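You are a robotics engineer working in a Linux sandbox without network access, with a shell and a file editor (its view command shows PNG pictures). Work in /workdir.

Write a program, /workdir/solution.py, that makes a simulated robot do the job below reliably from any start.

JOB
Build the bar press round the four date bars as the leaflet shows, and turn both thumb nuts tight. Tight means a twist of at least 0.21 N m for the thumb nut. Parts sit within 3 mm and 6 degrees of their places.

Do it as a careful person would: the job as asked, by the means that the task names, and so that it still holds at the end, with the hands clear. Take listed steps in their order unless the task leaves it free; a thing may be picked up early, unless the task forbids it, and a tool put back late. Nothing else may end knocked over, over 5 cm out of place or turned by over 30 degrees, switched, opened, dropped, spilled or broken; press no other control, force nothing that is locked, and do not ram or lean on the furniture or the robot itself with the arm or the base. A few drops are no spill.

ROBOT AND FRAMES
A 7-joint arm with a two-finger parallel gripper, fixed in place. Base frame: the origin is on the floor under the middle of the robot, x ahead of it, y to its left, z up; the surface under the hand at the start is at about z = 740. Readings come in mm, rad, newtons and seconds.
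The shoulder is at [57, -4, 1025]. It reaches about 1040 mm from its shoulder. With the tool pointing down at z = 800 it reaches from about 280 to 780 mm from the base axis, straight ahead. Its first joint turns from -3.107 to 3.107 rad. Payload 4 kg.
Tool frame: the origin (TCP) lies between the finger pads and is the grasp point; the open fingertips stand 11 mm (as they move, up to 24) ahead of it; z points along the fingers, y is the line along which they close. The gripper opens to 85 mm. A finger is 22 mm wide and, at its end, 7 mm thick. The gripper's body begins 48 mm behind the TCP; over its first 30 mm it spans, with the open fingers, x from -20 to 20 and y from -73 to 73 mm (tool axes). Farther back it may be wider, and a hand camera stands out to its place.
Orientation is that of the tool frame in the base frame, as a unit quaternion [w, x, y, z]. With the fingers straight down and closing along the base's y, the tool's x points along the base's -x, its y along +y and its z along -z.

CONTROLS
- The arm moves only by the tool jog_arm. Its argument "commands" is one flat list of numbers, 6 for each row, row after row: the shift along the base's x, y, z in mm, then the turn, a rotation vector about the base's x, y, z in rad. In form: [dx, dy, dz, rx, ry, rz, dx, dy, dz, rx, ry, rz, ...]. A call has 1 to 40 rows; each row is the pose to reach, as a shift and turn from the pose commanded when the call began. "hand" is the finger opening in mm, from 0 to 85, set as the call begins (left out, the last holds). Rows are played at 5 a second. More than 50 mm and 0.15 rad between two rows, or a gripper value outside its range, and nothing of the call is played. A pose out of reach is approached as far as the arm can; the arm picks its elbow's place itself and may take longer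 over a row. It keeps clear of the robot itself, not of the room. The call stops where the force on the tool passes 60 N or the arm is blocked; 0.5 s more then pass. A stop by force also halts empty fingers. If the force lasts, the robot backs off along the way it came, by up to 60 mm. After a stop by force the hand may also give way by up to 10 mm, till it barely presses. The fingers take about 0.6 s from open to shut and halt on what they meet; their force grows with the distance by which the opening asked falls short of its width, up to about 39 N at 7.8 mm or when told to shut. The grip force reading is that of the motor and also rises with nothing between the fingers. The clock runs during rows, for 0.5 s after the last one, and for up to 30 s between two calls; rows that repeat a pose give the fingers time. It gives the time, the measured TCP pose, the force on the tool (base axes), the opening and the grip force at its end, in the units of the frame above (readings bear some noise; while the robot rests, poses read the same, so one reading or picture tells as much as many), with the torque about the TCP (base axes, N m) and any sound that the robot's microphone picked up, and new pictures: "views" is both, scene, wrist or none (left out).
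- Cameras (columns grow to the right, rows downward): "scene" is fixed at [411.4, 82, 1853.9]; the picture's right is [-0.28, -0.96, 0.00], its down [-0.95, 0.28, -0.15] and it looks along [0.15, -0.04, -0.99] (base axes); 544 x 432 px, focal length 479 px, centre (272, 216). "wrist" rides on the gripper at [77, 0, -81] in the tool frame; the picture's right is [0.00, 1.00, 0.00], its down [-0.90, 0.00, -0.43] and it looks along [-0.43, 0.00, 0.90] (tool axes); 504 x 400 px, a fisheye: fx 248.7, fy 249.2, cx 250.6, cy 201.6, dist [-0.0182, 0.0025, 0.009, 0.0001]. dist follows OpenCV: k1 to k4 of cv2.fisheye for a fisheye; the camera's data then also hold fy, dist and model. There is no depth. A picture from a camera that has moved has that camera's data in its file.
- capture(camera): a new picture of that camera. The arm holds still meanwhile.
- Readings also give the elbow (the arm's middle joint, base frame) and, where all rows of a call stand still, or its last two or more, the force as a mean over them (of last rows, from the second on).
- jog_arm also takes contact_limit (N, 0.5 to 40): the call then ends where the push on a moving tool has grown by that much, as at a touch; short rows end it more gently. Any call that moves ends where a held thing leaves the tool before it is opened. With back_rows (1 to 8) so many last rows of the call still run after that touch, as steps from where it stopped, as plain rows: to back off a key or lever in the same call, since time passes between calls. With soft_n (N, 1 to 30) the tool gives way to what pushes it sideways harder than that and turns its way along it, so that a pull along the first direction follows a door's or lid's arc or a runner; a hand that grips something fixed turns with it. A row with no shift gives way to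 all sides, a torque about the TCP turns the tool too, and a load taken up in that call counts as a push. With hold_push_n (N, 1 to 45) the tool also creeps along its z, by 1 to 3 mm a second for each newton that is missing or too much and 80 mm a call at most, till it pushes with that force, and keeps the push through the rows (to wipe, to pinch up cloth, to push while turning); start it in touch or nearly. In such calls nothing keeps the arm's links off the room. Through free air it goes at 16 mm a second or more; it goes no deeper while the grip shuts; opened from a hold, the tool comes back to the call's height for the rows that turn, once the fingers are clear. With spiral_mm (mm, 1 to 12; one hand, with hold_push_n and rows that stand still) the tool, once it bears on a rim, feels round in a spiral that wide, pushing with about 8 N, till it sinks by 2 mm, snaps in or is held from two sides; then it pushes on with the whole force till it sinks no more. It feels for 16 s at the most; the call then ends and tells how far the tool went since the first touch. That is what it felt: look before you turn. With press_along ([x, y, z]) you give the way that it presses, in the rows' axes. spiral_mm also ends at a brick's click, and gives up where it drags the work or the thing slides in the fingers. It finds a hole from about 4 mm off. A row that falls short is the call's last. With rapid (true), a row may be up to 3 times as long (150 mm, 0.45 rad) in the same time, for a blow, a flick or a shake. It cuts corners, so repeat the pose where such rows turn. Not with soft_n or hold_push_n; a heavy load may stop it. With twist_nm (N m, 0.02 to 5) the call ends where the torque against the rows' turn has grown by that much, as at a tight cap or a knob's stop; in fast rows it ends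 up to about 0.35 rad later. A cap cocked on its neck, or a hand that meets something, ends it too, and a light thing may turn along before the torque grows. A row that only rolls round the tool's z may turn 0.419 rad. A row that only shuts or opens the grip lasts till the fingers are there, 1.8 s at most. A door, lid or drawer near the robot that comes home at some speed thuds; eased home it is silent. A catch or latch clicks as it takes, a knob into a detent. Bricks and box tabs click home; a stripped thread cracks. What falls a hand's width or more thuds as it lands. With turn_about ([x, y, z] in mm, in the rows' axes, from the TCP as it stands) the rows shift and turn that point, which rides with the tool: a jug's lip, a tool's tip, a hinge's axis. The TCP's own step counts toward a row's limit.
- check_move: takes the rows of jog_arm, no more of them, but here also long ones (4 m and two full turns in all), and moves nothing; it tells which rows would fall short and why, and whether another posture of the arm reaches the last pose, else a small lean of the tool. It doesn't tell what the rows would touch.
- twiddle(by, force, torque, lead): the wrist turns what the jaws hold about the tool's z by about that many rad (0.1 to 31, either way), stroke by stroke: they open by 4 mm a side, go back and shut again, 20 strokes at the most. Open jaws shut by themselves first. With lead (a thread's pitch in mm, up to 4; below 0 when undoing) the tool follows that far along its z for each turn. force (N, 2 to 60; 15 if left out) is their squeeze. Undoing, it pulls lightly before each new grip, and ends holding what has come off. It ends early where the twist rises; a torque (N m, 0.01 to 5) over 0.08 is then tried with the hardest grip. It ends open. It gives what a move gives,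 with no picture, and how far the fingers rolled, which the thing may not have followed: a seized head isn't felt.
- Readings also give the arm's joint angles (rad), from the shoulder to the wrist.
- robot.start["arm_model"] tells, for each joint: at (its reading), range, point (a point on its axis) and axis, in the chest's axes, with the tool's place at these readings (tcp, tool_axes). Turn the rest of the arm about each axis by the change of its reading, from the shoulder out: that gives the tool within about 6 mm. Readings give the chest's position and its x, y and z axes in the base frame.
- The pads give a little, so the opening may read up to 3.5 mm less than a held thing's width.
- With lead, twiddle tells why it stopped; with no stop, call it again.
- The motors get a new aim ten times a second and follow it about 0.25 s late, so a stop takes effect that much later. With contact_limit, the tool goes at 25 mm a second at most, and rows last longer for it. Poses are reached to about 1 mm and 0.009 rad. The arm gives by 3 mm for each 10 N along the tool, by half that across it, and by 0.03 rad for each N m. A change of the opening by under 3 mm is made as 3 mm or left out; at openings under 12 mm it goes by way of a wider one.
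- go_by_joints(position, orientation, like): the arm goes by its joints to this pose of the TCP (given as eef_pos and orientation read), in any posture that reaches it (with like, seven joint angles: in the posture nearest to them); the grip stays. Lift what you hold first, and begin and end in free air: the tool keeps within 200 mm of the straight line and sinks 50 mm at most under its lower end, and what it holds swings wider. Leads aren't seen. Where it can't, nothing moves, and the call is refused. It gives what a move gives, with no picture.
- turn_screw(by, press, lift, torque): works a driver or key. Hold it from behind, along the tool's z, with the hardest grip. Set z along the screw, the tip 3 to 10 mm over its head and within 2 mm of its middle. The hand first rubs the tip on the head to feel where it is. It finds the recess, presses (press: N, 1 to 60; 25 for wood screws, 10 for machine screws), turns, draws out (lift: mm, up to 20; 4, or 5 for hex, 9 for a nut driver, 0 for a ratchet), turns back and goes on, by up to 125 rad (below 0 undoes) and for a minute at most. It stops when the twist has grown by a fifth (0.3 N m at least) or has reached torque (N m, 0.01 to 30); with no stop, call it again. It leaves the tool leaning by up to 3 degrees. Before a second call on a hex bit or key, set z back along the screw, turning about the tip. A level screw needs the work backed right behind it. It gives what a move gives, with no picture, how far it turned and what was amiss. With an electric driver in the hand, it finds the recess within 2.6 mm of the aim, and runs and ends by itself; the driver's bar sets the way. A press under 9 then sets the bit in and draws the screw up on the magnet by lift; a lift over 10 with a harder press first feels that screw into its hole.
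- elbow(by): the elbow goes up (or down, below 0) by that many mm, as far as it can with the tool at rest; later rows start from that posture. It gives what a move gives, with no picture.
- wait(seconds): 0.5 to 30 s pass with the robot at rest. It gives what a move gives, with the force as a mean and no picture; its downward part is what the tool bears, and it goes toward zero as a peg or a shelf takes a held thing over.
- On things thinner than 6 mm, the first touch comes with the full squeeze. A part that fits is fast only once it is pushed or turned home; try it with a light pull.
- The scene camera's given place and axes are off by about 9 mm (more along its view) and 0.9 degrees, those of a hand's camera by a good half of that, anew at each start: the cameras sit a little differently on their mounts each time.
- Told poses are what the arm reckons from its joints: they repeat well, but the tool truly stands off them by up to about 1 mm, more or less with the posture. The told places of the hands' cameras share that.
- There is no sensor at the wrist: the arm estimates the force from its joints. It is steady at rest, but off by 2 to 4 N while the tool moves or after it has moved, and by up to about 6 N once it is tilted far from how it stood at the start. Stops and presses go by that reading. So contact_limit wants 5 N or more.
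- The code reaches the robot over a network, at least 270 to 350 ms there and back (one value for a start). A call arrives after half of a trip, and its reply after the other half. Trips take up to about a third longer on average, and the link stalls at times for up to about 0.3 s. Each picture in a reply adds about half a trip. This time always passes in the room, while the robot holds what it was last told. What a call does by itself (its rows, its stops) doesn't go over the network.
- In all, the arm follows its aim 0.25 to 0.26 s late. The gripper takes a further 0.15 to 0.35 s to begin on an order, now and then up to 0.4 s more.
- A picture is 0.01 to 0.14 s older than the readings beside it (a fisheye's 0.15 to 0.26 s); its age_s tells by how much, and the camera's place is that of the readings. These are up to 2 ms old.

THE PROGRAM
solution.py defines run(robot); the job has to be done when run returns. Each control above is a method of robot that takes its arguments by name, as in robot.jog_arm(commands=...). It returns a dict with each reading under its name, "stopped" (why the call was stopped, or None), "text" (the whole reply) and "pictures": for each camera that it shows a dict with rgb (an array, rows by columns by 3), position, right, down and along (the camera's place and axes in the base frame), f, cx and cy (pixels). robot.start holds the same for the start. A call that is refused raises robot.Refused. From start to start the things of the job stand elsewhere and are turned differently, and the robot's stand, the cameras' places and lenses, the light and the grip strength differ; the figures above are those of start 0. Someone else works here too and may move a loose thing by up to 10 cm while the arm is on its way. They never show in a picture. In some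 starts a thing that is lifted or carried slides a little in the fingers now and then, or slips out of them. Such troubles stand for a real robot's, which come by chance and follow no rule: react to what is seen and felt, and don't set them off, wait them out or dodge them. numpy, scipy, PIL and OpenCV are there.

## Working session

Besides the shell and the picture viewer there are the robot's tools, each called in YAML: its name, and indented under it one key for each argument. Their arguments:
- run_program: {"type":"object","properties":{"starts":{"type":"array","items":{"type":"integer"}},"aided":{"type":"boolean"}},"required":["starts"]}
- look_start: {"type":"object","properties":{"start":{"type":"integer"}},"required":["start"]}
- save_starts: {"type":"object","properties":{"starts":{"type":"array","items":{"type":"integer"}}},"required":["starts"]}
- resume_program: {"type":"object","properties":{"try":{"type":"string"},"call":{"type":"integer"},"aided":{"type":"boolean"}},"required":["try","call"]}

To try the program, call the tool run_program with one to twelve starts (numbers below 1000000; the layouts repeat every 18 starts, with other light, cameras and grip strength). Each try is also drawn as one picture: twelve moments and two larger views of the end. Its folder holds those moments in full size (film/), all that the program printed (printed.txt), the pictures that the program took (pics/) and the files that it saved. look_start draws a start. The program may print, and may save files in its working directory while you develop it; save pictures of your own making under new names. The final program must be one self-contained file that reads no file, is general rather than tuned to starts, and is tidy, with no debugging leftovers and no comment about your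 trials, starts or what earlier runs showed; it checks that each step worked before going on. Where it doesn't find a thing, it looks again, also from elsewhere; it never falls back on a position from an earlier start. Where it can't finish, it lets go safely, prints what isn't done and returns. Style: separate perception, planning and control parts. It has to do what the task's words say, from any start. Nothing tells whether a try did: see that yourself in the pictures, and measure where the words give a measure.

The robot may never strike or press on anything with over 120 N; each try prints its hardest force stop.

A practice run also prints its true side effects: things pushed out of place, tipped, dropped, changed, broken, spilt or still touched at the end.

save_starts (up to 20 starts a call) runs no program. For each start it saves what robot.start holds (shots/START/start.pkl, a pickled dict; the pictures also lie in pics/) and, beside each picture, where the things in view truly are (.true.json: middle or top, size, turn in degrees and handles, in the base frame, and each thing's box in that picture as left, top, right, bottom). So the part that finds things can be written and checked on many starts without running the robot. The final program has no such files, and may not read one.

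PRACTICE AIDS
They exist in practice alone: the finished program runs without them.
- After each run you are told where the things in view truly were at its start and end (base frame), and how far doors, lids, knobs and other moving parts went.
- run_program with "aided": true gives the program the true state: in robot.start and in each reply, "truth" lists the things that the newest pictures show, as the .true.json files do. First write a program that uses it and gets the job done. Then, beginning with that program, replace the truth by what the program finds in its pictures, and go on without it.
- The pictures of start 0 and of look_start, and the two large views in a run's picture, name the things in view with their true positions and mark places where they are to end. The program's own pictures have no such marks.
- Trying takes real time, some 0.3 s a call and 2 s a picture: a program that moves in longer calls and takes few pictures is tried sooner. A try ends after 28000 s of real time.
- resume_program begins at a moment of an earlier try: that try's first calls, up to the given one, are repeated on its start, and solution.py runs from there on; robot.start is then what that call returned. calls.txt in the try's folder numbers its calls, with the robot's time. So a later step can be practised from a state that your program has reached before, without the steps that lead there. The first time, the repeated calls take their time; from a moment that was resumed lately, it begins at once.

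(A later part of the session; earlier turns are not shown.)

```bash
cd /workdir; ls; wc -l src/*.py dev/dbg.py; cat mk.sh; cat dev/drops.txt
```

```text
dev
mk.sh
mont.py
nn.sh
pics
pr.sh
runs
shots
solution.py
src
start0
tmp
   136 src/10_geometry.py
   169 src/20_models.py
   103 src/30_camera.py
   169 src/31_fit.py
   440 src/32_find.py
   459 src/40_plan.py
   126 src/50_arm.py
   433 src/60_job.py
   115 dev/dbg.py
  2150 total
#!/bin/bash
cd /workdir; cat src/[0-8]*.py > solution.py; [ "$1" = final ] || sed '/^#DROPS/r dev/drops.txt' dev/dbg.py >> solution.py; python3 -c "import solution"; wc -l solution.py
_A={'plate':3,'stop':'bar'}; _B={'plate':1,'stop':'block'}
_MODES={0:_A,3:_A,5:_A,8:_A,14:_A,11:_A,1:_B,7:_B,12:_B,17:_B,10:_B,15:_B}
```

```bash
cd /workdir; cat src/60_job.py
```

```text
# ======================================================================================================
# Control: the job
# ======================================================================================================

ATTEMPTS = 16
SAFE_RIGHT_LIMIT = -430.0  # as far as the arm goes to the right before it has seen the table
THREAD_PITCH = 1.25
NUT_TRAVEL = 6.3  # from where the thread takes to safely above the spacer
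TIGHT = 0.28  # N m; well over the twist that is asked for
TIGHT_ENOUGH = 0.23  # N m; for fingers that slip on the nut before that


class Unfinished(Exception):
    """The job can't be taken any further."""


class Builder:
    def __init__(self, robot):
        self.arm = Arm(robot)
        self.scene = None
        self.setbacks = 0  # since the last part went in
        self.held = None  # the part in the hand
        self.pick = None  # the pick that took it
        self.grip = None  # its place in the tool's frame, as last measured

    # Looking

    def survey(self, again):
        options = {} if self.held else {"hand": 85}
        limit = self.scene.right_limit if self.scene else SAFE_RIGHT_LIMIT
        return [self.arm.look_from(tool, **options) for tool in survey_poses(self.arm.camera, again, limit)]

    def get_bearings(self):
        """Finds the table, the base and the parts, and the camera's true place on the hand."""
        camera = self.arm.camera
        for again in range(4):
            views = self.survey(again)
            camera.balance(views)
            self.scene = scene = find_scene(views)
            if scene is None:
                continue
            round_base = [self.arm.look_from(tool) for tool in calibration_poses(camera, scene.base)]
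            scene.base = calibrate(camera, scene.base, round_base + nearest_views(views, scene.base, 3))
            if scene.base.score > 0.5:
                scene.refine_table(views)
                scene.find_loose(views)
                return
            camera.mount = camera.told_mount
        raise Unfinished("the base wasn't found")

    def take_stock(self):
        """Looks the whole table over again."""
        for again in range(3):
            views = self.survey(self.setbacks + again)
            if self.scene.find_press(views):
                if not self.held:
                    base = self.scene.base
                    yaw = handier_yaw(base.centre, heading(base.place[:3, 1]))
                    self.count_in(self.next_shape(), within_reach(tool_pose(base.centre, yaw)))
                    self.scene.find_loose(views, self.next_shape())
                    self.arm.skyline = self.scene.skyline
                return
        raise Unfinished("the press wasn't found again")

    def study(self, part):
        """Looks at a loose part from both sides and fits it anew."""
        views = [self.arm.look_from(tool, hand=60) for tool in study_poses(self.scene, part)]
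        self.update(part, self.scene.examine(part, views, 4, toppled=True))
        return views

    @staticmethod
    def update(part, fitted):
        if fitted.score < FOUND:
            raise Trouble(f"the {part.shape.name} isn't where it was")
        part.place, part.score = fitted.place, fitted.score

    # Taking and putting down

    def plan(self, part):
        self.pick = pick = plan_pick(self.scene, part)
        if pick is None:
            raise Trouble(f"there is no way to take the {part.shape.name}")
        return pick

    def approach(self, part):
        """Plans the pick and brings the open hand close before the part. Gives the tool's pose that takes it."""
        arm, scene = self.arm, self.scene
        views = self.study(part)
        for _ in range(3):
            pick, planned = self.plan(part), part.place
            back = (part.top + 10 - apply(pick.tool, Z * finger_reach(pick.opening))[2]) / max(-pick.tool[2, 2], 0.1)
            before = pick.tool @ pose(-Z * min(back, 50))
            arm.travel(before, hand=pick.opening)
            if not arm.feel(before, 8, 8, look=True):
                raise Trouble(f"something is in the way above the {part.shape.name}")
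            if is_level(pick.tool):  # the camera sees it only edge-on
                break
            self.update(part, scene.examine(part, views + [arm.view()], 2))
            if fit([part], [arm.view()], spread_of(1, 1, 1, 1), scene.things)[0].score < FOUND:
                raise Trouble(f"the {part.shape.name} was moved")
            shift, turn = misfit(part, planned)
            if shift < 3 and turn < 5 * DEG:
                break
        return closest_equal(part, planned) @ inverse(planned) @ pick.tool

    def take(self, part):
        """Looks at the part, takes it and lifts it."""
        goal = self.approach(part)
        arm, pick, before = self.arm, self.pick, self.arm.tool
        if not arm.feel(goal, 3, 6) and distance_between(arm.tool, goal) > 4:
            arm.move(before)
            raise Trouble(f"the fingers didn't get round the {part.shape.name}")
        if part.top - apply(goal, Z * finger_reach(pick.handling.width))[2] < 5 and not is_level(goal):
            self.skim(pick)
        if pick.handling.soft:
            arm.shut_gently(pick.handling.width)
        else:
            arm.set_hand(0)
        self.scene.loose.remove(part)
        arm.skyline = self.scene.skyline
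        off = inverse(arm.tool) @ goal
        pick.grip = pose(off[:3, 3] * (1, 0, 1), rotation_vector(off) * Y) @ pick.grip
        self.held, self.grip = part, pick.grip
        arm.load = apply(pick.grip, part.shape.skin)
        self.check_hold()
        arm.move(shifted(arm.tool, 20 * Z), 5)
        self.check_hold()
        arm.rise()
        self.check_hold()

    def skim(self, pick):
        """Feels for the ground beside a thin part, so that the fingertips will just slide on it as they shut."""
        arm, growth = self.arm, finger_reach(pick.handling.width) - finger_reach(pick.opening)
        arm.feel(shifted(arm.tool, -9 * Z), 0.5, 6)
        arm.move(shifted(arm.tool, Z * max(0, growth - 1.2)), 1)

    def holds_something(self):
        """Whether something holds the fingers apart. Soft food hardly does that, so in doubt it is looked for."""
        arm, handling = self.arm, self.pick.handling
        if handling.soft:
            return arm.squeeze > 0.6 or (arm.gap < handling.width + 0.5 and self.refit_hold(arm.view())[0])
        return arm.gap > 1.5

    def check_hold(self):
        if not (self.holds_something() and -3.5 < self.arm.gap - self.pick.handling.width < 3.5):
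            raise Trouble(f"the {self.held.shape.name} isn't held as it should be (opening {self.arm.gap:.1f} mm)")

    def refit_hold(self, view):
        """Fits the held part in the view. Tells whether it shows there, and whether it has slid in the fingers."""
        fitted, slid = fit_held(self.held.shape, self.pick.grip, view, self.scene.press)
        if fitted.score < 0.3:
            return False, False
        self.grip = inverse(view.tool) @ fitted.place
        self.held.place, self.arm.load = fitted.place, apply(self.grip, self.held.shape.skin)
        if slid:
            self.pick.grip = self.grip
        return True, slid

    def measure_hold(self, view):
        """Makes sure that the part is still held, and how. Tells whether it has slid in the fingers."""
        self.check_hold()
        shows, slid = self.refit_hold(view)
        if not shows:
            raise Trouble(f"the {self.held.shape.name} doesn't show in the hand")
        return slid

    def forget_hold(self):
        self.held, self.arm.load = None, np.zeros((0, 3))

    def let_go(self):
        """Opens the hand and draws it back."""
        arm, part = self.arm, self.held
        arm.set_hand(release_opening(self.pick.handling))
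        part.place = arm.tool @ self.grip
        self.forget_hold()
        if tilt(arm.tool @ DOWN) > 30 * DEG:
            arm.move(arm.tool @ pose(-45 * Z), 8)
        arm.skyline = max(arm.skyline, part.top)
        arm.rise()

    def put_aside(self):
        """Puts the held part down on a free place, as near to upright as the hold allows."""
        arm, scene, part, handling = self.arm, self.scene, self.held, self.pick.handling
        for up in (Z if self.pick.up is None else self.pick.up, upward_axis(DOWN @ self.grip)):
            place = spare_place(scene, part.shape, self.grip, handling.width, up)
            if place is not None:
                break
        else:
            raise Unfinished(f"there is no room to put the {part.shape.name} down")
        self.refit_hold(arm.look_from(place @ inverse(self.grip)))
        if self.holds_something() and arm.feel(shifted(place, 10 * Z) @ inverse(self.grip), 8, 8, look=True):
            self.refit_hold(arm.view())
            if arm.feel(shifted(place, 3 * Z) @ inverse(self.grip), 3, 8):
                arm.feel(shifted(arm.tool, -Z * (2 if handling.soft else 8)), 0.5, 5)
        if not self.holds_something():
            raise Trouble(f"the {part.shape.name} has left the hand")
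        self.let_go()
        scene.loose.append(right_way_up(scene.rested(part)))

    def free_hand(self):
        if self.held and self.holds_something():
            self.put_aside()
        self.forget_hold()

    def withdraw(self):
        """Leaves the hand empty and clear of everything."""
        try:
            self.free_hand()
        except (Trouble, Unfinished):
            if self.holds_something():
                self.arm.feel(shifted(self.arm.tool, -Z * (apply(self.arm.tool, self.arm.load)[:, 2].min() - TABLE_Z)), 5)
                self.let_go()
        self.arm.rise()

    # Building

    def over_seat(self):
        """Brings the held part above its seat and looks at both. Gives the seat, in the base's frame, and the drop."""
        arm, scene, shape = self.arm, self.scene, self.held.shape
        for _ in range(4):
            _, seat, drop = best_seat(Room(scene), shape, self.grip, free_seats(scene, shape))
            if seat is None or (shape is NUT and (tilt(self.grip @ DOWN) > 4 * DEG or abs(self.grip[0, 3]) > 2.5)):
                break
            before = scene.base.place
            view = arm.look_from(seat @ inverse(self.grip))
            slid = self.measure_hold(view)
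            if not scene.follow_press([view], spread_of(3, 0.3, 0.1, 1.5), [self.held]):
                self.take_stock()
            elif misfit(scene.base, before)[0] < 8 and not slid:
                return inverse(before) @ seat, drop
        return None, None

    def tool_for(self, seat, height, offset=(0, 0, 0)):
        """The tool's pose that holds the part at this height over the seat."""
        return shifted(self.scene.base.place @ seat, offset + Z * height) @ inverse(self.grip)

    def height_over(self, seat):
        return (inverse(self.scene.base.place @ seat) @ self.arm.tool @ self.grip)[2, 3]

    def aim(self, seat, offset):
        """Measures the held part against the press from a little above the rim, and brings it down to the rim.

        The joints have some play, so every step goes downward.
        """
        arm, rim = self.arm, self.pick.handling.rim
        for _ in range(3):
            arm.feel(self.tool_for(seat, rim + 12), 8, 8, look=True)
            view = arm.view()
            slid = self.measure_hold(view)
            if not self.scene.follow_press([view], spread_of(1.5, 0.3, 0.1, 0.7), [self.held]):
                raise Trouble("the press was moved")
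            if not slid:
                break
        arm.feel(self.tool_for(seat, rim + 3, offset), 3, 8)

    def lower(self, seat, drop, offset):
        """Lowers the held part from the rim to this height over its seat. Tells whether it got there."""
        arm, shape, rim = self.arm, self.held.shape, self.pick.handling.rim
        if not arm.feel(self.tool_for(seat, max(drop, rim - 6), offset), 1, 8):
            if shape in (SPACER, BEAM):
                arm.jog([[0] * 6] * 2, hold_push_n=8, spiral_mm=3)
            if self.height_over(seat) > rim - 3.5:
                return False
        if shape in (WALL, PLATE, BEAM) and self.measure_hold(arm.view()):
            return False  # one end has caught and turned it in the fingers
        arm.feel(shifted(arm.tool, -Z * (self.height_over(seat) - (drop or -4))), 1.5, 8)
        return self.height_over(seat) < max(drop + 2.5, min(rim - 9.5, 8))

    def insert(self, seat, drop):
        """Puts the held part into its seat, trying round about where it catches on the rim."""
        arm, shape = self.arm, self.held.shape
        for offset in [np.zeros(3)] + retry_offsets(shape, self.scene.base.place @ seat):
            self.aim(seat, offset)
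            if self.lower(seat, drop, offset):
                return
            arm.move(shifted(arm.tool, Z * (self.pick.handling.rim + 20 - self.height_over(seat))), 5)
        raise Trouble(f"the {shape.name} doesn't go in")

    def count_in(self, shape, tool):
        """Looks at the free seats for this kind of part from above, and counts what sits there to the press."""
        scene, before = self.scene, len(self.scene.built)
        views = [self.arm.look_from(tool) for tool in pair_of_poses(tool)]
        guesses = [Thing(shape, seat) for seat in free_seats(scene, shape)]
        scene.follow_press(views, spread_of(1.5, 0.3, 0.1, 0.7), guesses)
        for seat in free_seats(scene, shape):
            part = scene.seated(shape, seat, views)
            if part is not None:
                scene.built.append(part)
        return len(scene.built) > before

    def build_in(self, shape):
        """Takes one part of this kind and builds it in, or sets it up so that it can be."""
        parts = sorted((thing for thing in self.scene.loose if thing.shape is shape),
                       key=lambda thing: np.linalg.norm(thing.centre - SHOULDER) + 500 * tilt(thing.place))
        if not parts:
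            raise Trouble(f"no {shape.name} is to be seen")
        parts = [part for part in parts if self.scene.on_press(part)] or parts
        self.take(parts[self.setbacks // 2 % len(parts)])
        seat, drop = self.over_seat() if self.pick.up is None else (None, None)
        if seat is None:
            return self.put_aside()
        if shape is NUT:
            self.start_nut(seat)
        else:
            self.insert(seat, drop)
            if shape is WALL:  # its pins leave it some play, which the cells can do with
                self.arm.move(shifted(self.arm.tool, -1.8 * (self.scene.base.place @ seat)[:3, 1]), 1)
            self.let_go()
        if not self.count_in(shape, self.arm.tool):
            raise Trouble(f"the {shape.name} doesn't sit in its place")

    def pull_base_near(self):
        """Draws the base closer by its near stud if the far one is out of reach."""
        arm, scene = self.arm, self.scene
        pull = pull_needed(scene)
        if not pull.any():
            return
        stud = min((apply(scene.base.place, (x, 0, STUD_TOP - 22)) for x in (-STUD_X, STUD_X)),
                   key=lambda point: np.linalg.norm(point - SHOULDER))
        tool = tool_pose(stud, heading(pull) + np.pi / 2)
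        if scene.follow_press([arm.look_from(tool, hand=40)], spread_of(3, 0.3, 0.1, 1.5)) and arm.feel(tool, 5):
            arm.set_hand(0)
            arm.move(shifted(arm.tool, pull), 2)
            arm.set_hand(40)
            scene.move_press(shifted(scene.base.place, pull))
        arm.rise(look=True)
        if not scene.follow_press([arm.view()], spread_of(4, 0.3, 0.1, 3)):
            self.take_stock()

    # The nuts

    def touch_down(self, seat, offset):
        """Lowers the held nut onto its stud. Gives the height at which it touches."""
        self.arm.feel(self.tool_for(seat, self.pick.handling.rim - 6, offset), 0.5, 6)
        return self.arm.tool[2, 3]

    def start_nut(self, seat):
        """Sets the held nut on its stud and runs it down till it nearly bears."""
        arm, rim = self.arm, self.pick.handling.rim
        beside = 2.5 * arm.tool[:3, 1]
        self.aim(seat, beside)
        stud_top = self.touch_down(seat, beside)
        for offset in retry_offsets(NUT, seat):
            arm.move(self.tool_for(seat, rim + 15), 5)
            self.aim(seat, offset)
            if self.touch_down(seat, offset) > stud_top - 1.3:
                arm.jog([[0] * 6] * 2, hold_push_n=8, spiral_mm=2)
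                arm.jog([[0] * 6] * 4, hold_push_n=2)
            if arm.tool[2, 3] < stud_top - 1.3:
                break
        else:
            raise Trouble("the nut doesn't go onto the stud")
        self.forget_hold()
        self.run_down(NUT_TRAVEL, 15, TIGHT)

    def run_down(self, way, squeeze, twist):
        """Turns the nut between the fingers down by this many mm, or till it is tight. Tells whether it is."""
        arm, left, stop = self.arm, way / THREAD_PITCH * 2 * np.pi, ""
        while left > 0.5 and not stop:
            reply = arm.twiddle(by=min(left, 31), lead=THREAD_PITCH, torque=twist, force=squeeze)
            left -= max(reply["fingers rolled"], 1)
            stop = reply["stopped"] or ""
        arm.rise()
        return "rose to the torque" in stop

    def tighten(self):
        """Turns the two nuts down in turn, a little at a time, so that the beam stays level."""
        arm, scene = self.arm, self.scene
        nuts = [thing for thing in scene.built if thing.shape is NUT]
        tight = 0
        for nut, twist in zip(itertools.cycle(nuts), 14 * [TIGHT] + 14 * [TIGHT_ENOUGH]):
            yaw = middle_yaw(nut.centre)
            views = [arm.look_from(tool, hand=42) for tool in pair_of_poses(arm.above(tool_pose(nut.centre, yaw)))[::-1]]
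            if not scene.follow_press(views, spread_of(3, 0.3, 0.1, 1.5)):
                self.take_stock()
                continue
            nut.place = fit([nut], views, spread_of(0.3, 3, 0.1, 0), scene.press)[0].place
            arm.feel(tool_pose(nut.place[:3, 3] + Z * (HANDLING[NUT].tip + finger_reach(29)), yaw), 4, 8)
            tight = tight + 1 if self.run_down(0.5, 60, twist) else 0
            if tight == 4:
                if any(nut.place[2, 3] > TABLE_Z + SEAT_HEIGHTS[NUT] + 3.5 for nut in nuts):
                    raise Unfinished("a nut is tight before it is home")
                return True
        raise Unfinished("the fingers slip on the nuts before the twist asked for is felt")

    # The whole job

    def missing(self):
        """The kinds of the parts that aren't built in yet, in the leaflet's order."""
        built = [thing.shape for thing in self.scene.built] if self.scene else []
        return [shape for shape, count in PARTS.items() for _ in range(count - built.count(shape))]

    def next_shape(self):
        return next(iter(self.missing()), None)

    def step(self, upset):
        """Takes the job one step further. Tells whether that was the last."""
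        if upset:
            self.arm.unfold()
            self.free_hand()
            self.take_stock()
        if not self.missing():
            return self.tighten()
        self.build_in(self.next_shape())
        return False

    def build(self):
        self.arm.unfold()
        self.get_bearings()
        self.pull_base_near()
        done = upset = False
        while not done:
            if self.setbacks >= ATTEMPTS:
                raise Unfinished("too many attempts have failed")
            before = len(self.missing())
            try:
                done, upset = self.step(upset), False
            except Trouble as trouble:
                print(f"{trouble}; looking again")
                self.scene.failed += [self.pick.tool] if self.pick else []
                upset = True
            self.setbacks = 0 if len(self.missing()) < before else self.setbacks + 1


def run(robot):
    builder = Builder(robot)
    try:
        builder.build()
        print("The press is built and both nuts are tight.")
    except (Unfinished, Trouble) as reason:
        left = ", ".join(shape.name for shape in builder.missing()) or "nothing"
        print(f"Not finished: {reason}. The nuts aren't known to be tight. Not built in: {left}.")
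    builder.withdraw()
```

```bash
cd /workdir; cat src/40_plan.py
```

```text
# ======================================================================================================
# Planning
# ======================================================================================================

DOWN = pose(turn=Y * np.pi)
SHOULDER = np.array([60.0, 0.0, 1025.0])
WRIST_LENGTH = 310.0
UPPER_ARM, FOREARM = 420.0, 314.0
EASY_REACH, FULL_REACH = 712.0, 724.0  # from the shoulder to the wrist
HEADROOM = 14.0  # between the highest thing and the travelling hand or its load
WIDEST = 80.0  # that the fingers can take
LEAFLET_SLOPE = 60 * DEG
OVERHANG = 11.0  # of a plate that is laid on the table's edge


@dataclass
class Handling:
    """How a kind of part is held and put in."""
    width: float  # between the pads
    tip: float  # the fingertips' height over its foot
    offsets: tuple  # where along it the fingers may take it
    rim: float  # the height over its seat at which it enters
    soft: bool = False  # hard parts get the full grip


HANDLING = {
    WALL: Handling(16, 4, (0, 17.5, -17.5, 35, -35), 15),
    PLATE: Handling(4, 12.5, (0, 6, -6, 12, -12, 22, -22), 28),
    BAR: Handling(27, 8, (0, 6, -6, 12, -12, 18, -18), 32, soft=True),
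    BLOCK: Handling(18, 14.5, (0, 8, -8), 12),
    BEAM: Handling(28, 2.5, (0, 20, -20, 35, -35), 37),
    SPACER: Handling(22, 2, (0,), 23),
    NUT: Handling(29, 4.7, (0,), 11),
}
FLOOR = BASE_TOP + 0.7
SEAT_HEIGHTS = {WALL: FLOOR, PLATE: FLOOR, BAR: FLOOR, BLOCK: FLOOR + 20, BEAM: FLOOR + 54, SPACER: FLOOR + 68,
                NUT: FLOOR + 80.3}


def all_seats(scene, shape):
    """The places of this kind of part in the press; plates and cells go by the walls as they stand."""
    base, height = scene.base.place, SEAT_HEIGHTS[shape]
    if shape is WALL:
        return [base @ pose((0, -PIN_Y, height)), base @ pose((0, PIN_Y, height), Z * np.pi)]
    if shape is BEAM:
        return [base @ pose(Z * height)]
    if shape in (SPACER, NUT):
        return [base @ pose((x, 0, height)) for x in (-STUD_X, STUD_X)]
    right, left = sorted((inverse(base) @ wall.place for wall in scene.built if wall.shape is WALL),
                         key=lambda wall: wall[1, 3])
    seats = []
    for x in GROOVES if shape is PLATE else CELLS:
        one, two = apply(right, (x, 8, 28)), apply(left, (-x, 8, 28))
        seats.append(base @ pose((*(one + two)[:2] / 2, height), Z * heading(two - one)))
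    return seats


def free_seats(scene, shape):
    taken = [thing.place[:2, 3] for thing in scene.built if thing.shape is shape]
    return [seat for seat in all_seats(scene, shape) if all(np.linalg.norm(seat[:2, 3] - t) > 12 for t in taken)]


def lean_and_yaw(tool):
    """Splits the tool's turn into a yaw of the tool pointing down and a lean that follows it."""
    lean = turn_between(-Z, tool[:3, 2])
    return lean, heading((pose(turn=-lean) @ tool @ DOWN)[:3, 0])


def tool_pose(position, yaw, lean=(0, 0, 0)):
    return pose(position, lean) @ pose(turn=Z * yaw) @ DOWN


def is_level(tool):
    return tilt(tool @ DOWN) > 65 * DEG


def upright(tool):
    return tool_pose(tool[:3, 3], lean_and_yaw(tool)[1])


def middle_yaw(position):
    """The yaw at which the last joint stands in the middle of its range."""
    return np.pi + heading(position - SHOULDER)


def handier_yaw(position, yaw):
    """This yaw or its opposite, whichever leaves the last joint more room."""
    return min((yaw, yaw + np.pi), key=lambda yaw: abs(wrap(yaw - middle_yaw(position))))


def wrist_offset(tool):
    return apply(tool, -WRIST_LENGTH * Z) - SHOULDER


def within_reach(tool):
    """The pose, leaning as far as it must for the arm to reach it with ease."""
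    while np.linalg.norm(wrist_offset(tool)) > EASY_REACH and tool[2, 2] < -0.5:
        axis = unit(np.cross(tool[:3, 2], wrist_offset(tool)))
        tool = nudged(tool, pose(tool[:3, 3]), np.array([0, 0, 0, *axis * 0.01]))
    return tool


def wrist_angles(tool):
    """The angles of the last three joints with the elbow straight up, in degrees."""
    wrist = wrist_offset(tool)
    reach = np.linalg.norm(wrist)
    bent = np.arccos(np.clip((reach ** 2 + FOREARM ** 2 - UPPER_ARM ** 2) / (2 * reach * FOREARM), -1, 1))
    forearm = pose(turn=Z * heading(wrist)) @ pose(turn=Y * (np.arccos(wrist[2] / reach) + bent))
    turn = (inverse(forearm) @ tool)[:3, :3]
    return np.array([heading(turn[:, 2]), np.arccos(np.clip(turn[2, 2], -1, 1)), heading(turn[2])]) / DEG


def posture_cost(tool):
    wrist = wrist_offset(tool)
    swivel, bend, turn = 0, 0, wrap(lean_and_yaw(tool)[1] - middle_yaw(tool[:3, 3])) / DEG
    turns = [turn]
    if tilt(tool @ DOWN) > 30 * DEG:  # the last joint has to get there from where it stands with the tool upright
        swivel, bend, leaning = wrist_angles(tool)
        turns.append(turn + wrap((leaning - turn) * DEG) / DEG)
    swivel, turn = abs(swivel), np.abs(turns).max()
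    if np.linalg.norm(wrist) > FULL_REACH or np.hypot(*wrist[:2]) < 240 or swivel > 105 or bend > 108 or turn > 155:
        return np.inf
    strain = 0.3 * max(0, np.linalg.norm(wrist) - EASY_REACH) + 0.1 * max(0, swivel - 60)
    return strain + 0.01 * turn + 0.1 * max(0, turn - 115)


@functools.lru_cache(maxsize=None)
def hand_points(gap):
    spacings = [10] + 2 * [4, 6, 8, 8] + [20, 30, 12]
    return np.vstack([solid.surface(spacing) for solid, spacing in zip(gripper(gap) + WRIST, spacings)])


class Room:
    """What the hand has to keep clear of."""

    def __init__(self, scene, without=None):
        self.scene = scene
        supports = scene.mats + scene.racks
        self.solids = [(solid, 2.0 if thing in supports else 5.0)
                       for thing in scene.things if thing is not without for solid in thing.solids()]
        self.middles = np.array([solid.place[:3, 3] for solid, _ in self.solids])
        self.radii = np.array([np.linalg.norm(solid.half) for solid, _ in self.solids])

    def crowding(self, points):
        """0 if the points are well clear, more the tighter it gets, and infinite where they touch."""
        height = points[:, 2] - TABLE_Z
        leaflet = height * np.cos(LEAFLET_SLOPE) - (points[:, 0] - self.scene.high[0] + 10) * np.sin(LEAFLET_SLOPE)
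        table = np.maximum(height, self.scene.low[0] - points[:, 0])
        gaps = [(table.min(), 2.0), (leaflet.min(), 8.0), (points[:, 1].min() - self.scene.right_limit, 8.0)]
        points = points[height < STUD_TOP + 15]
        if len(points):
            outside = np.maximum(0, np.maximum(points.min(0) - self.middles, self.middles - points.max(0)))
            near = np.flatnonzero(np.linalg.norm(outside, axis=1) < self.radii + 5)
            gaps += [(self.solids[k][0].distance(points).min(), self.solids[k][1]) for k in near]
        if min(gap for gap, _ in gaps) < 0.8:
            return np.inf
        return sum(0.5 * max(0, wanted - gap) ** 2 for gap, wanted in gaps)

    def cost(self, tool, gap, way=Z):
        """How hard it is for the hand to stand there with this opening, coming from that way."""
        cost = posture_cost(tool) + 20 * sum(distance_between(tool, failed) < 10 for failed in self.scene.failed)
        for back in (0, 20) if np.isfinite(cost) else ():
            cost += self.crowding(apply(shifted(tool, back * way), hand_points(round(gap))))
        return cost


@dataclass
class Pick:
    tool: np.ndarray
    opening: float
    grip: np.ndarray  # the part's place in the tool's frame once it is held
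    handling: Handling
    cost: float
    up: np.ndarray = None  # if the part is only taken to be put down again: which of its axes is to point up then


def release_opening(handling):
    return min(85, max(handling.width + 6, 13))


def best_seat(room, shape, grip, seats):
    """The cost and the place of the seat that is best reached with this grip. Soft food is let go above it."""
    handling = HANDLING[shape]
    options = [(np.inf, None, None)]
    goals = [(seat, goal) for seat in seats for goal in shape.equals(seat)]
    for seat, goal in sorted(goals, key=lambda pair: posture_cost(pair[1] @ inverse(grip)))[:8]:
        for more in (0, 2, 4) if shape is BAR else (0,):
            drop = handling.rim - handling.tip + 2.5 + more if shape is BAR else 0
            tool = shifted(goal, drop * Z) @ inverse(grip)
            cost = room.cost(tool, release_opening(handling)) + 2 * more
            cost += posture_cost(shifted(tool, Z * (handling.rim + 5 - drop))) + 0.2 * tilt(tool @ DOWN) / DEG
            options.append((cost, goal, drop))
    return min(options, key=lambda option: option[0])


def retry_offsets(shape, seat):
    """Offsets from the seat to try in turn, first along the line on which this kind of part has the least play."""
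    axes = (Y, X) if shape is PLATE else (X, Y)
    step = 1.2 if shape.colour == "brown" else 0.8
    return [np.zeros(3)] + [seat[:3, :3] @ (side * step * axis) for axis in axes for side in (1, -1)]


def grasps(shape):
    """The tool's poses in the part's frame that hold it, each with a cost, cheapest first."""
    handling = HANDLING[shape]
    pitches = (0, 8, -8, 16, -16, 24, -24) if shape.turns <= 2 else (0, 10, -10)
    options = []
    for yaw, offset, pitch, higher in itertools.product(np.arange(max(2, shape.turns)) * 2 * np.pi / max(2, shape.turns),
                                                        handling.offsets, pitches, (0, 2, 4, 7)):
        tip = pose((offset, 0, handling.tip + higher), Z * yaw) @ pose(turn=Y * pitch * DEG) @ DOWN
        cost = 0.3 * abs(offset) + abs(pitch) * (3 if shape.turns > 2 else 0.25) + 1.5 * higher
        options.append((cost, tip @ pose(-Z * finger_reach(handling.width))))
    return sorted(options, key=lambda option: option[0])


def best_approach(room, tool, handling, rolls):
    """The cost, pose and opening for taking hold there. Rolled fingers set the part straight as they shut."""
    pads = tool @ pose(Z * (finger_reach(handling.width) - 6))
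    best = (np.inf, None, None)
    for roll, spare in itertools.product(rolls, (18, 12, 8)):
        rolled = nudged(tool, pads, np.array([0, 0, 0, roll * DEG, 0, 0]))
        opening = min(85, handling.width + spare + abs(roll) / 3)
        cost = 0.7 * abs(roll) + 0.04 * (18 - spare) ** 2 + 0.1 * tilt(rolled @ DOWN) / DEG
        if cost + posture_cost(rolled) < best[0]:
            way = -rolled[:3, 2]
            cost += room.cost(rolled, opening, way)
            cost += room.crowding(apply(rolled, hand_points(round(handling.width + 2))))
            best = min(best, (cost, rolled, opening), key=lambda option: option[0])
    return best


def plan_upright_pick(scene, part, seats):
    """The best way to take an upright part so that it can go into one of the seats, or None."""
    room, handling, best = Room(scene, part), HANDLING[part.shape], None
    rolls = (0, 5, -5) if handling.soft else (0, 5, -5, 10, -10, 15, -15, 20, -20)  # more would dent it
    for cost, grasp in grasps(part.shape):
        if best and cost > best.cost - 0.5:
            break
        taking, tool, opening = best_approach(room, part.place @ grasp, handling, rolls)
        cost += taking
        if np.isfinite(cost):
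            cost += best_seat(room, part.shape, inverse(grasp), seats)[0]
        if cost < (best.cost if best else np.inf):
            best = Pick(tool, opening, inverse(grasp), handling, cost)
    return best


def plan_ledge_pick(scene, plate):
    """The way to take a plate that lies over the table's near edge by its faces, with a level hand. Or None."""
    outward = plate if plate.place[0, 2] < 0 else upside_down(plate)
    overhang = scene.low[0] - apply(outward.place, 2 * PLATE.centre)[0]
    if outward.place[0, 2] > -0.98 or overhang < 7:
        return None
    room, handling = Room(scene, plate), HANDLING[PLATE]
    picks = []
    for place, short in itertools.product(PLATE.equals(outward.place), (1.5, 3.5)):
        grasp = pose(Z * (PLATE.size[2] - overhang + short + finger_reach(handling.width))) @ DOWN
        cost, tool, opening = best_approach(room, place @ grasp, handling, (0, 5, -5))
        picks.append(Pick(tool, opening, inverse(grasp), handling, cost + short))
    return min((pick for pick in picks if pick.tool is not None), key=lambda pick: pick.cost, default=None)


def turns_needed(shape, up):
    """How often a part that lies with this axis of its own upward has yet to be taken and turned by a quarter.

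    A hand can only turn a part about the line along which it closes, so long parts go by way of standing on end.
    A plate won't stay so; it goes by way of the table's edge.
    """
    axis = np.argmax(np.abs(up))
    if shape is PLATE:
        return (3, 1, 0)[axis]
    if axis == 2:
        return 2 if shape in ONE_WAY_UP and up[2] < 0 else 0
    return 2 if shape.size[0] > WIDEST and axis == 1 or shape is BLOCK and axis == 0 else 1


def pinched(shape, tip):
    """What lies between the pads with the fingertips there, in the part's frame: its area and its ends along y."""
    pads = apply(tip, np.stack(np.meshgrid(np.arange(-10.5, 11), 0, np.arange(-29.5, 0)), -1).reshape(-1, 3))
    axis, inside, ends = tip[:3, 1], False, [np.inf, -np.inf]
    for solid in shape.solids:
        middle, half = (solid.place[:3, 3] - tip[:3, 3]) @ axis, np.linalg.norm(solid.half * axis)
        touched = solid.distance(pads + middle * axis) < 0
        if touched.any():
            inside, ends = inside | touched, [min(ends[0], middle - half), max(ends[1], middle + half)]
    return np.sum(inside), ends


def any_grasps(part):
    """The ways to pinch a part however it lies: each with a cost, the width, and the tool's pose in the part's frame."""
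    shape, up = part.shape, part.place[2, :3]
    level = unit(np.cross(up, Z) + 1e-6 * X)
    axes = [X, Y, Z] if shape.turns <= 2 else [level, Z] if abs(up[2]) < 0.98 else circle(8)[:4]
    for axis in [axis for axis in axes if abs(axis @ up) < 0.77]:
        rise = unit(up - axis * (axis @ up))
        floor = (shape.skin @ rise).min() + 1
        offsets = (0,) if shape.turns > 2 or abs(axis[0]) > 0.5 else (0, 0.2, -0.2, 0.35, -0.35)
        for pitch, offset, deep, higher in itertools.product((0, 10, -10, 20, -20, 35, -35, 45, -45, 55, -55), offsets,
                                                             (7, 3, -1), (0, 4, 9, 15)):
            along = -pose(turn=axis * pitch * DEG)[:3, :3] @ rise
            tip = shape.centre + offset * shape.size[0] * X + deep * along
            tip = tip + rise * (higher + max(0, floor + 11 * abs(np.sin(pitch * DEG)) - tip @ rise))
            if shape.turns > 2 and abs(up[2]) < 0.7 and (tip - shape.centre) @ along < 2.5:
                continue  # taken above its middle, a round part would squirt out
            tip = pose(tip, np.column_stack([np.cross(axis, along), axis, along]))
            area, (one, other) = pinched(shape, tip)
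            if area >= 5 and other - one <= WIDEST:
                cost = 40 / np.sqrt(area) + 25 * (area < 25) + 0.2 * abs(offset) * shape.size[0] + 0.3 * higher
                grasp = tip @ pose((0, (one + other) / 2, -finger_reach(other - one)))
                yield cost, other - one, grasp
                yield cost, other - one, grasp @ pose(turn=Z * np.pi)


def laid_down(shape, grip, width, up):
    """The place on z = 0 of the held part with this axis upward; it lies higher where the hand is in the way."""
    place = shape.resting(turn_between(up, Z) if up[2] > -0.5 else X * np.pi)
    drop = max(0, 1.5 - apply(place @ inverse(grip), hand_points(round(width)))[:, 2].min())
    return shifted(place, drop * Z), drop


def plan_turn_over(scene, part):
    """The way to take a part that can't be built in as it lies which leaves it best off when put down, or None."""
    room, shape, options = Room(scene, part), part.shape, []
    for cost, width, grasp in any_grasps(part):
        across = Z if abs(grasp[2, 1]) < 0.5 else X
        for up in [side * axis for side in (1, -1) for axis in (across, np.cross(across, grasp[:3, 1]))]:
            lean = np.arccos(np.clip(-up @ grasp[:3, 2], -1, 1)) / DEG
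            if lean < 92:
                strain = 0.15 * lean + 0.3 * max(0, lean - 58)
                options.append((cost + strain + 60 * turns_needed(shape, up), width, grasp, up))
    best = None
    for cost, width, grasp, up in sorted(options, key=lambda option: option[0]):
        if best and cost > best.cost - 2:
            break
        handling = Handling(width, 0, (0,), 0, HANDLING[shape].soft)
        taking, tool, opening = best_approach(room, part.place @ grasp, handling, (0,))
        if np.isfinite(taking):
            place, drop = laid_down(shape, inverse(grasp), width, up)
            palm = apply(grasp, hand_points(round(opening)))
            clear = min(solid.distance(palm).min() for solid in shape.solids) > 2
            if clear and drop <= (0 if abs(up[0]) > 0.5 else 5) and (not best or cost + taking + 2 * drop < best.cost):
                best = Pick(tool, opening, inverse(grasp), handling, cost + taking + 2 * drop, up)
    return best


def plan_pick(scene, part):
    """The best way to take the part: if it can be, so that it goes straight into the press. Or None."""
    pick = None
    if tilt(part.place) < 35 * DEG:
        pick = plan_upright_pick(scene, part, free_seats(scene, part.shape))
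    elif part.shape is PLATE:
        pick = plan_ledge_pick(scene, part)
    return pick or plan_turn_over(scene, part)


def spare_places(scene, shape, grip, width, up):
    """The free and flat places on which the held part can be put down with this axis upward, handiest first."""
    room, rest = Room(scene), laid_down(shape, grip, width, up)[0]
    outline = apply(rest, shape.skin[::3]) * (1, 1, 0)
    outline = outline + (25 if abs(up[0]) > 0.5 else 12) * unit(outline)
    xs, ys = [np.arange(low + 50, high - 40, 20) for low, high in zip(scene.low, scene.high)]
    yaws, on_ledge = np.arange(12) * np.pi / 6, shape is PLATE and abs(up[1]) > 0.5
    if on_ledge:
        xs, ys, yaws = [scene.low[0] + PLATE.size[2] / 2 - OVERHANG], np.arange(270, ys[-1], 5), yaws[3::6]
    options = []
    for x, y, yaw in itertools.product(xs, ys, yaws):
        place = pose((x, y, 0), Z * yaw)
        points = apply(place, outline)
        edge = min((points[:, :2] - scene.low).min(), (scene.high - points[:, :2]).min())
        cost = posture_cost(shifted(place, Z * TABLE_Z) @ rest @ inverse(grip))
        cost += 0.03 * abs((y if on_ledge else np.linalg.norm((x, y) - SHOULDER[:2])) - 450) + 0.1 * max(0, 70 - edge)
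        if (edge > 10 or on_ledge) and np.isfinite(cost):
            options.append((cost, place, points))
    for _, place, points in sorted(options, key=lambda option: option[0]):
        ground = scene.ground(points, scene.mats + scene.racks + [scene.base])
        if np.ptp(ground) < 1 and ground[0] < TABLE_Z + MAT.size[2] + 1 and room.crowding(points + Z * (ground[0] + 9)) < 1:
            place = shifted(place, Z * ground[0]) @ rest
            tool = place @ inverse(grip)
            if room.cost(tool, min(85, width + 18), -tool[:3, 2]) + posture_cost(raised(tool, load=apply(grip, shape.skin))) < 15:
                yield place


def spare_place(scene, shape, grip, width, up):
    """A place to put the held part down, if possible one from which it can be taken a step further. Or None."""
    places = list(itertools.islice(spare_places(scene, shape, grip, width, up), 0, 60, 5))
    for place in places:
        pick = plan_pick(scene, right_way_up(Thing(shape, place)))
        if pick and (pick.up is None or turns_needed(shape, pick.up) < turns_needed(shape, up)):
            return place
    return places[0] if places else None


def raised(tool, skyline=TABLE_Z + STUD_TOP, load=np.zeros((0, 3))):
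    """The pose, as high as it must be for the hand and these points of its load to pass over the skyline."""
    lowest = apply(tool, np.vstack([load, hand_points(40)]))[:, 2].min()
    return shifted(tool, Z * max(0, skyline + HEADROOM - lowest))


def camera_at(camera, position, yaw, pitch=0.0):
    """The tool's pose that puts the camera there; the pitch swings its view from the fingers outward."""
    tool = tool_pose((0, 0, 0), yaw) @ pose(turn=Y * pitch)
    for _ in range(3):
        tool = within_reach(shifted(tool, position - apply(tool, camera.mount[:3, 3])))
    return tool


def left_of(limit, tool):
    """The pose, shifted as far as it must be for the hand and the wrist to stay to the left of this y."""
    return shifted(tool, Y * max(0, limit + 20 - apply(tool, hand_points(85))[:, 1].min()))


def survey_poses(camera, again, limit):
    """Views that together show the table; they differ each time that it is looked over again."""
    shift = np.array([35 * np.sin(2.1 * again), 35 * np.sin(1.3 * again), TABLE_Z + 320 - 30 * (again % 2)])
    spots = [(490, 120), (490, 380), (690, 360), (720, 120), (720, -120), (690, -340), (490, -340), (490, -120)]
    return [left_of(limit, camera_at(camera, (x, y, 0) + shift, np.pi)) for x, y in spots]


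def calibration_poses(camera, base):
    """Views of the base from all round, with the tool leaning this way and that."""
    top = apply(base.place, Z * BASE_TOP)
    poses = []
    for yaw, pitch, height in ((-130, 22, 230), (-70, -8, 215), (-40, 28, 200), (0, 5, 260), (40, 28, 200),
                               (70, -8, 215), (130, 22, 230)):
        yaw = middle_yaw(top) + yaw * DEG
        sight = (tool_pose((0, 0, 0), yaw) @ pose(turn=Y * (pitch + 14) * DEG) @ camera.mount)[:3, 2]
        tool = camera_at(camera, top + sight * height / sight[2], yaw, pitch * DEG)
        poses.append(within_reach(raised(tool)))
    return poses


def study_poses(scene, part):
    """Two views of a loose part, one from either side."""
    along = part.place[:3, 0] if abs(part.place[2, 0]) < 0.7 else part.place[:3, 2]
    yaw = heading(along) if part.shape.turns <= 2 else middle_yaw(part.centre)
    over = raised(tool_pose(part.centre, handier_yaw(part.centre, yaw)), scene.skyline)
    room, chosen = Room(scene), []
    for side in (-1, 1):
        poses = [left_of(scene.right_limit, raised(within_reach(over @ pose((-15, side * by, 0))), scene.skyline))
                 for by in (60, 30, 0, -25)]
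        clear = [tool for tool in poses if room.crowding(apply(tool, hand_points(60))) < 5]
        chosen.append((clear or poses[2:])[0])
    return chosen


def pair_of_poses(tool):
    """This pose and one that looks at the same spot from more straight above."""
    return tool, within_reach(shifted(tool, -60 * unit(tool[:3, 0] * (1, 1, 0))))


def pull_needed(scene):
    """The shift of the base that brings its far stud within the reach of a hand that points straight down."""
    studs = [tool_pose(seat[:3, 3] + Z * (HANDLING[NUT].rim + 35), 0) for seat in all_seats(scene, NUT)]
    far = max((wrist_offset(tool) for tool in studs), key=np.linalg.norm)
    if np.linalg.norm(far) < FULL_REACH - 2:
        return np.zeros(3)
    return -unit(far * (1, 1, 0)) * min(40, np.linalg.norm(far) - EASY_REACH)
```

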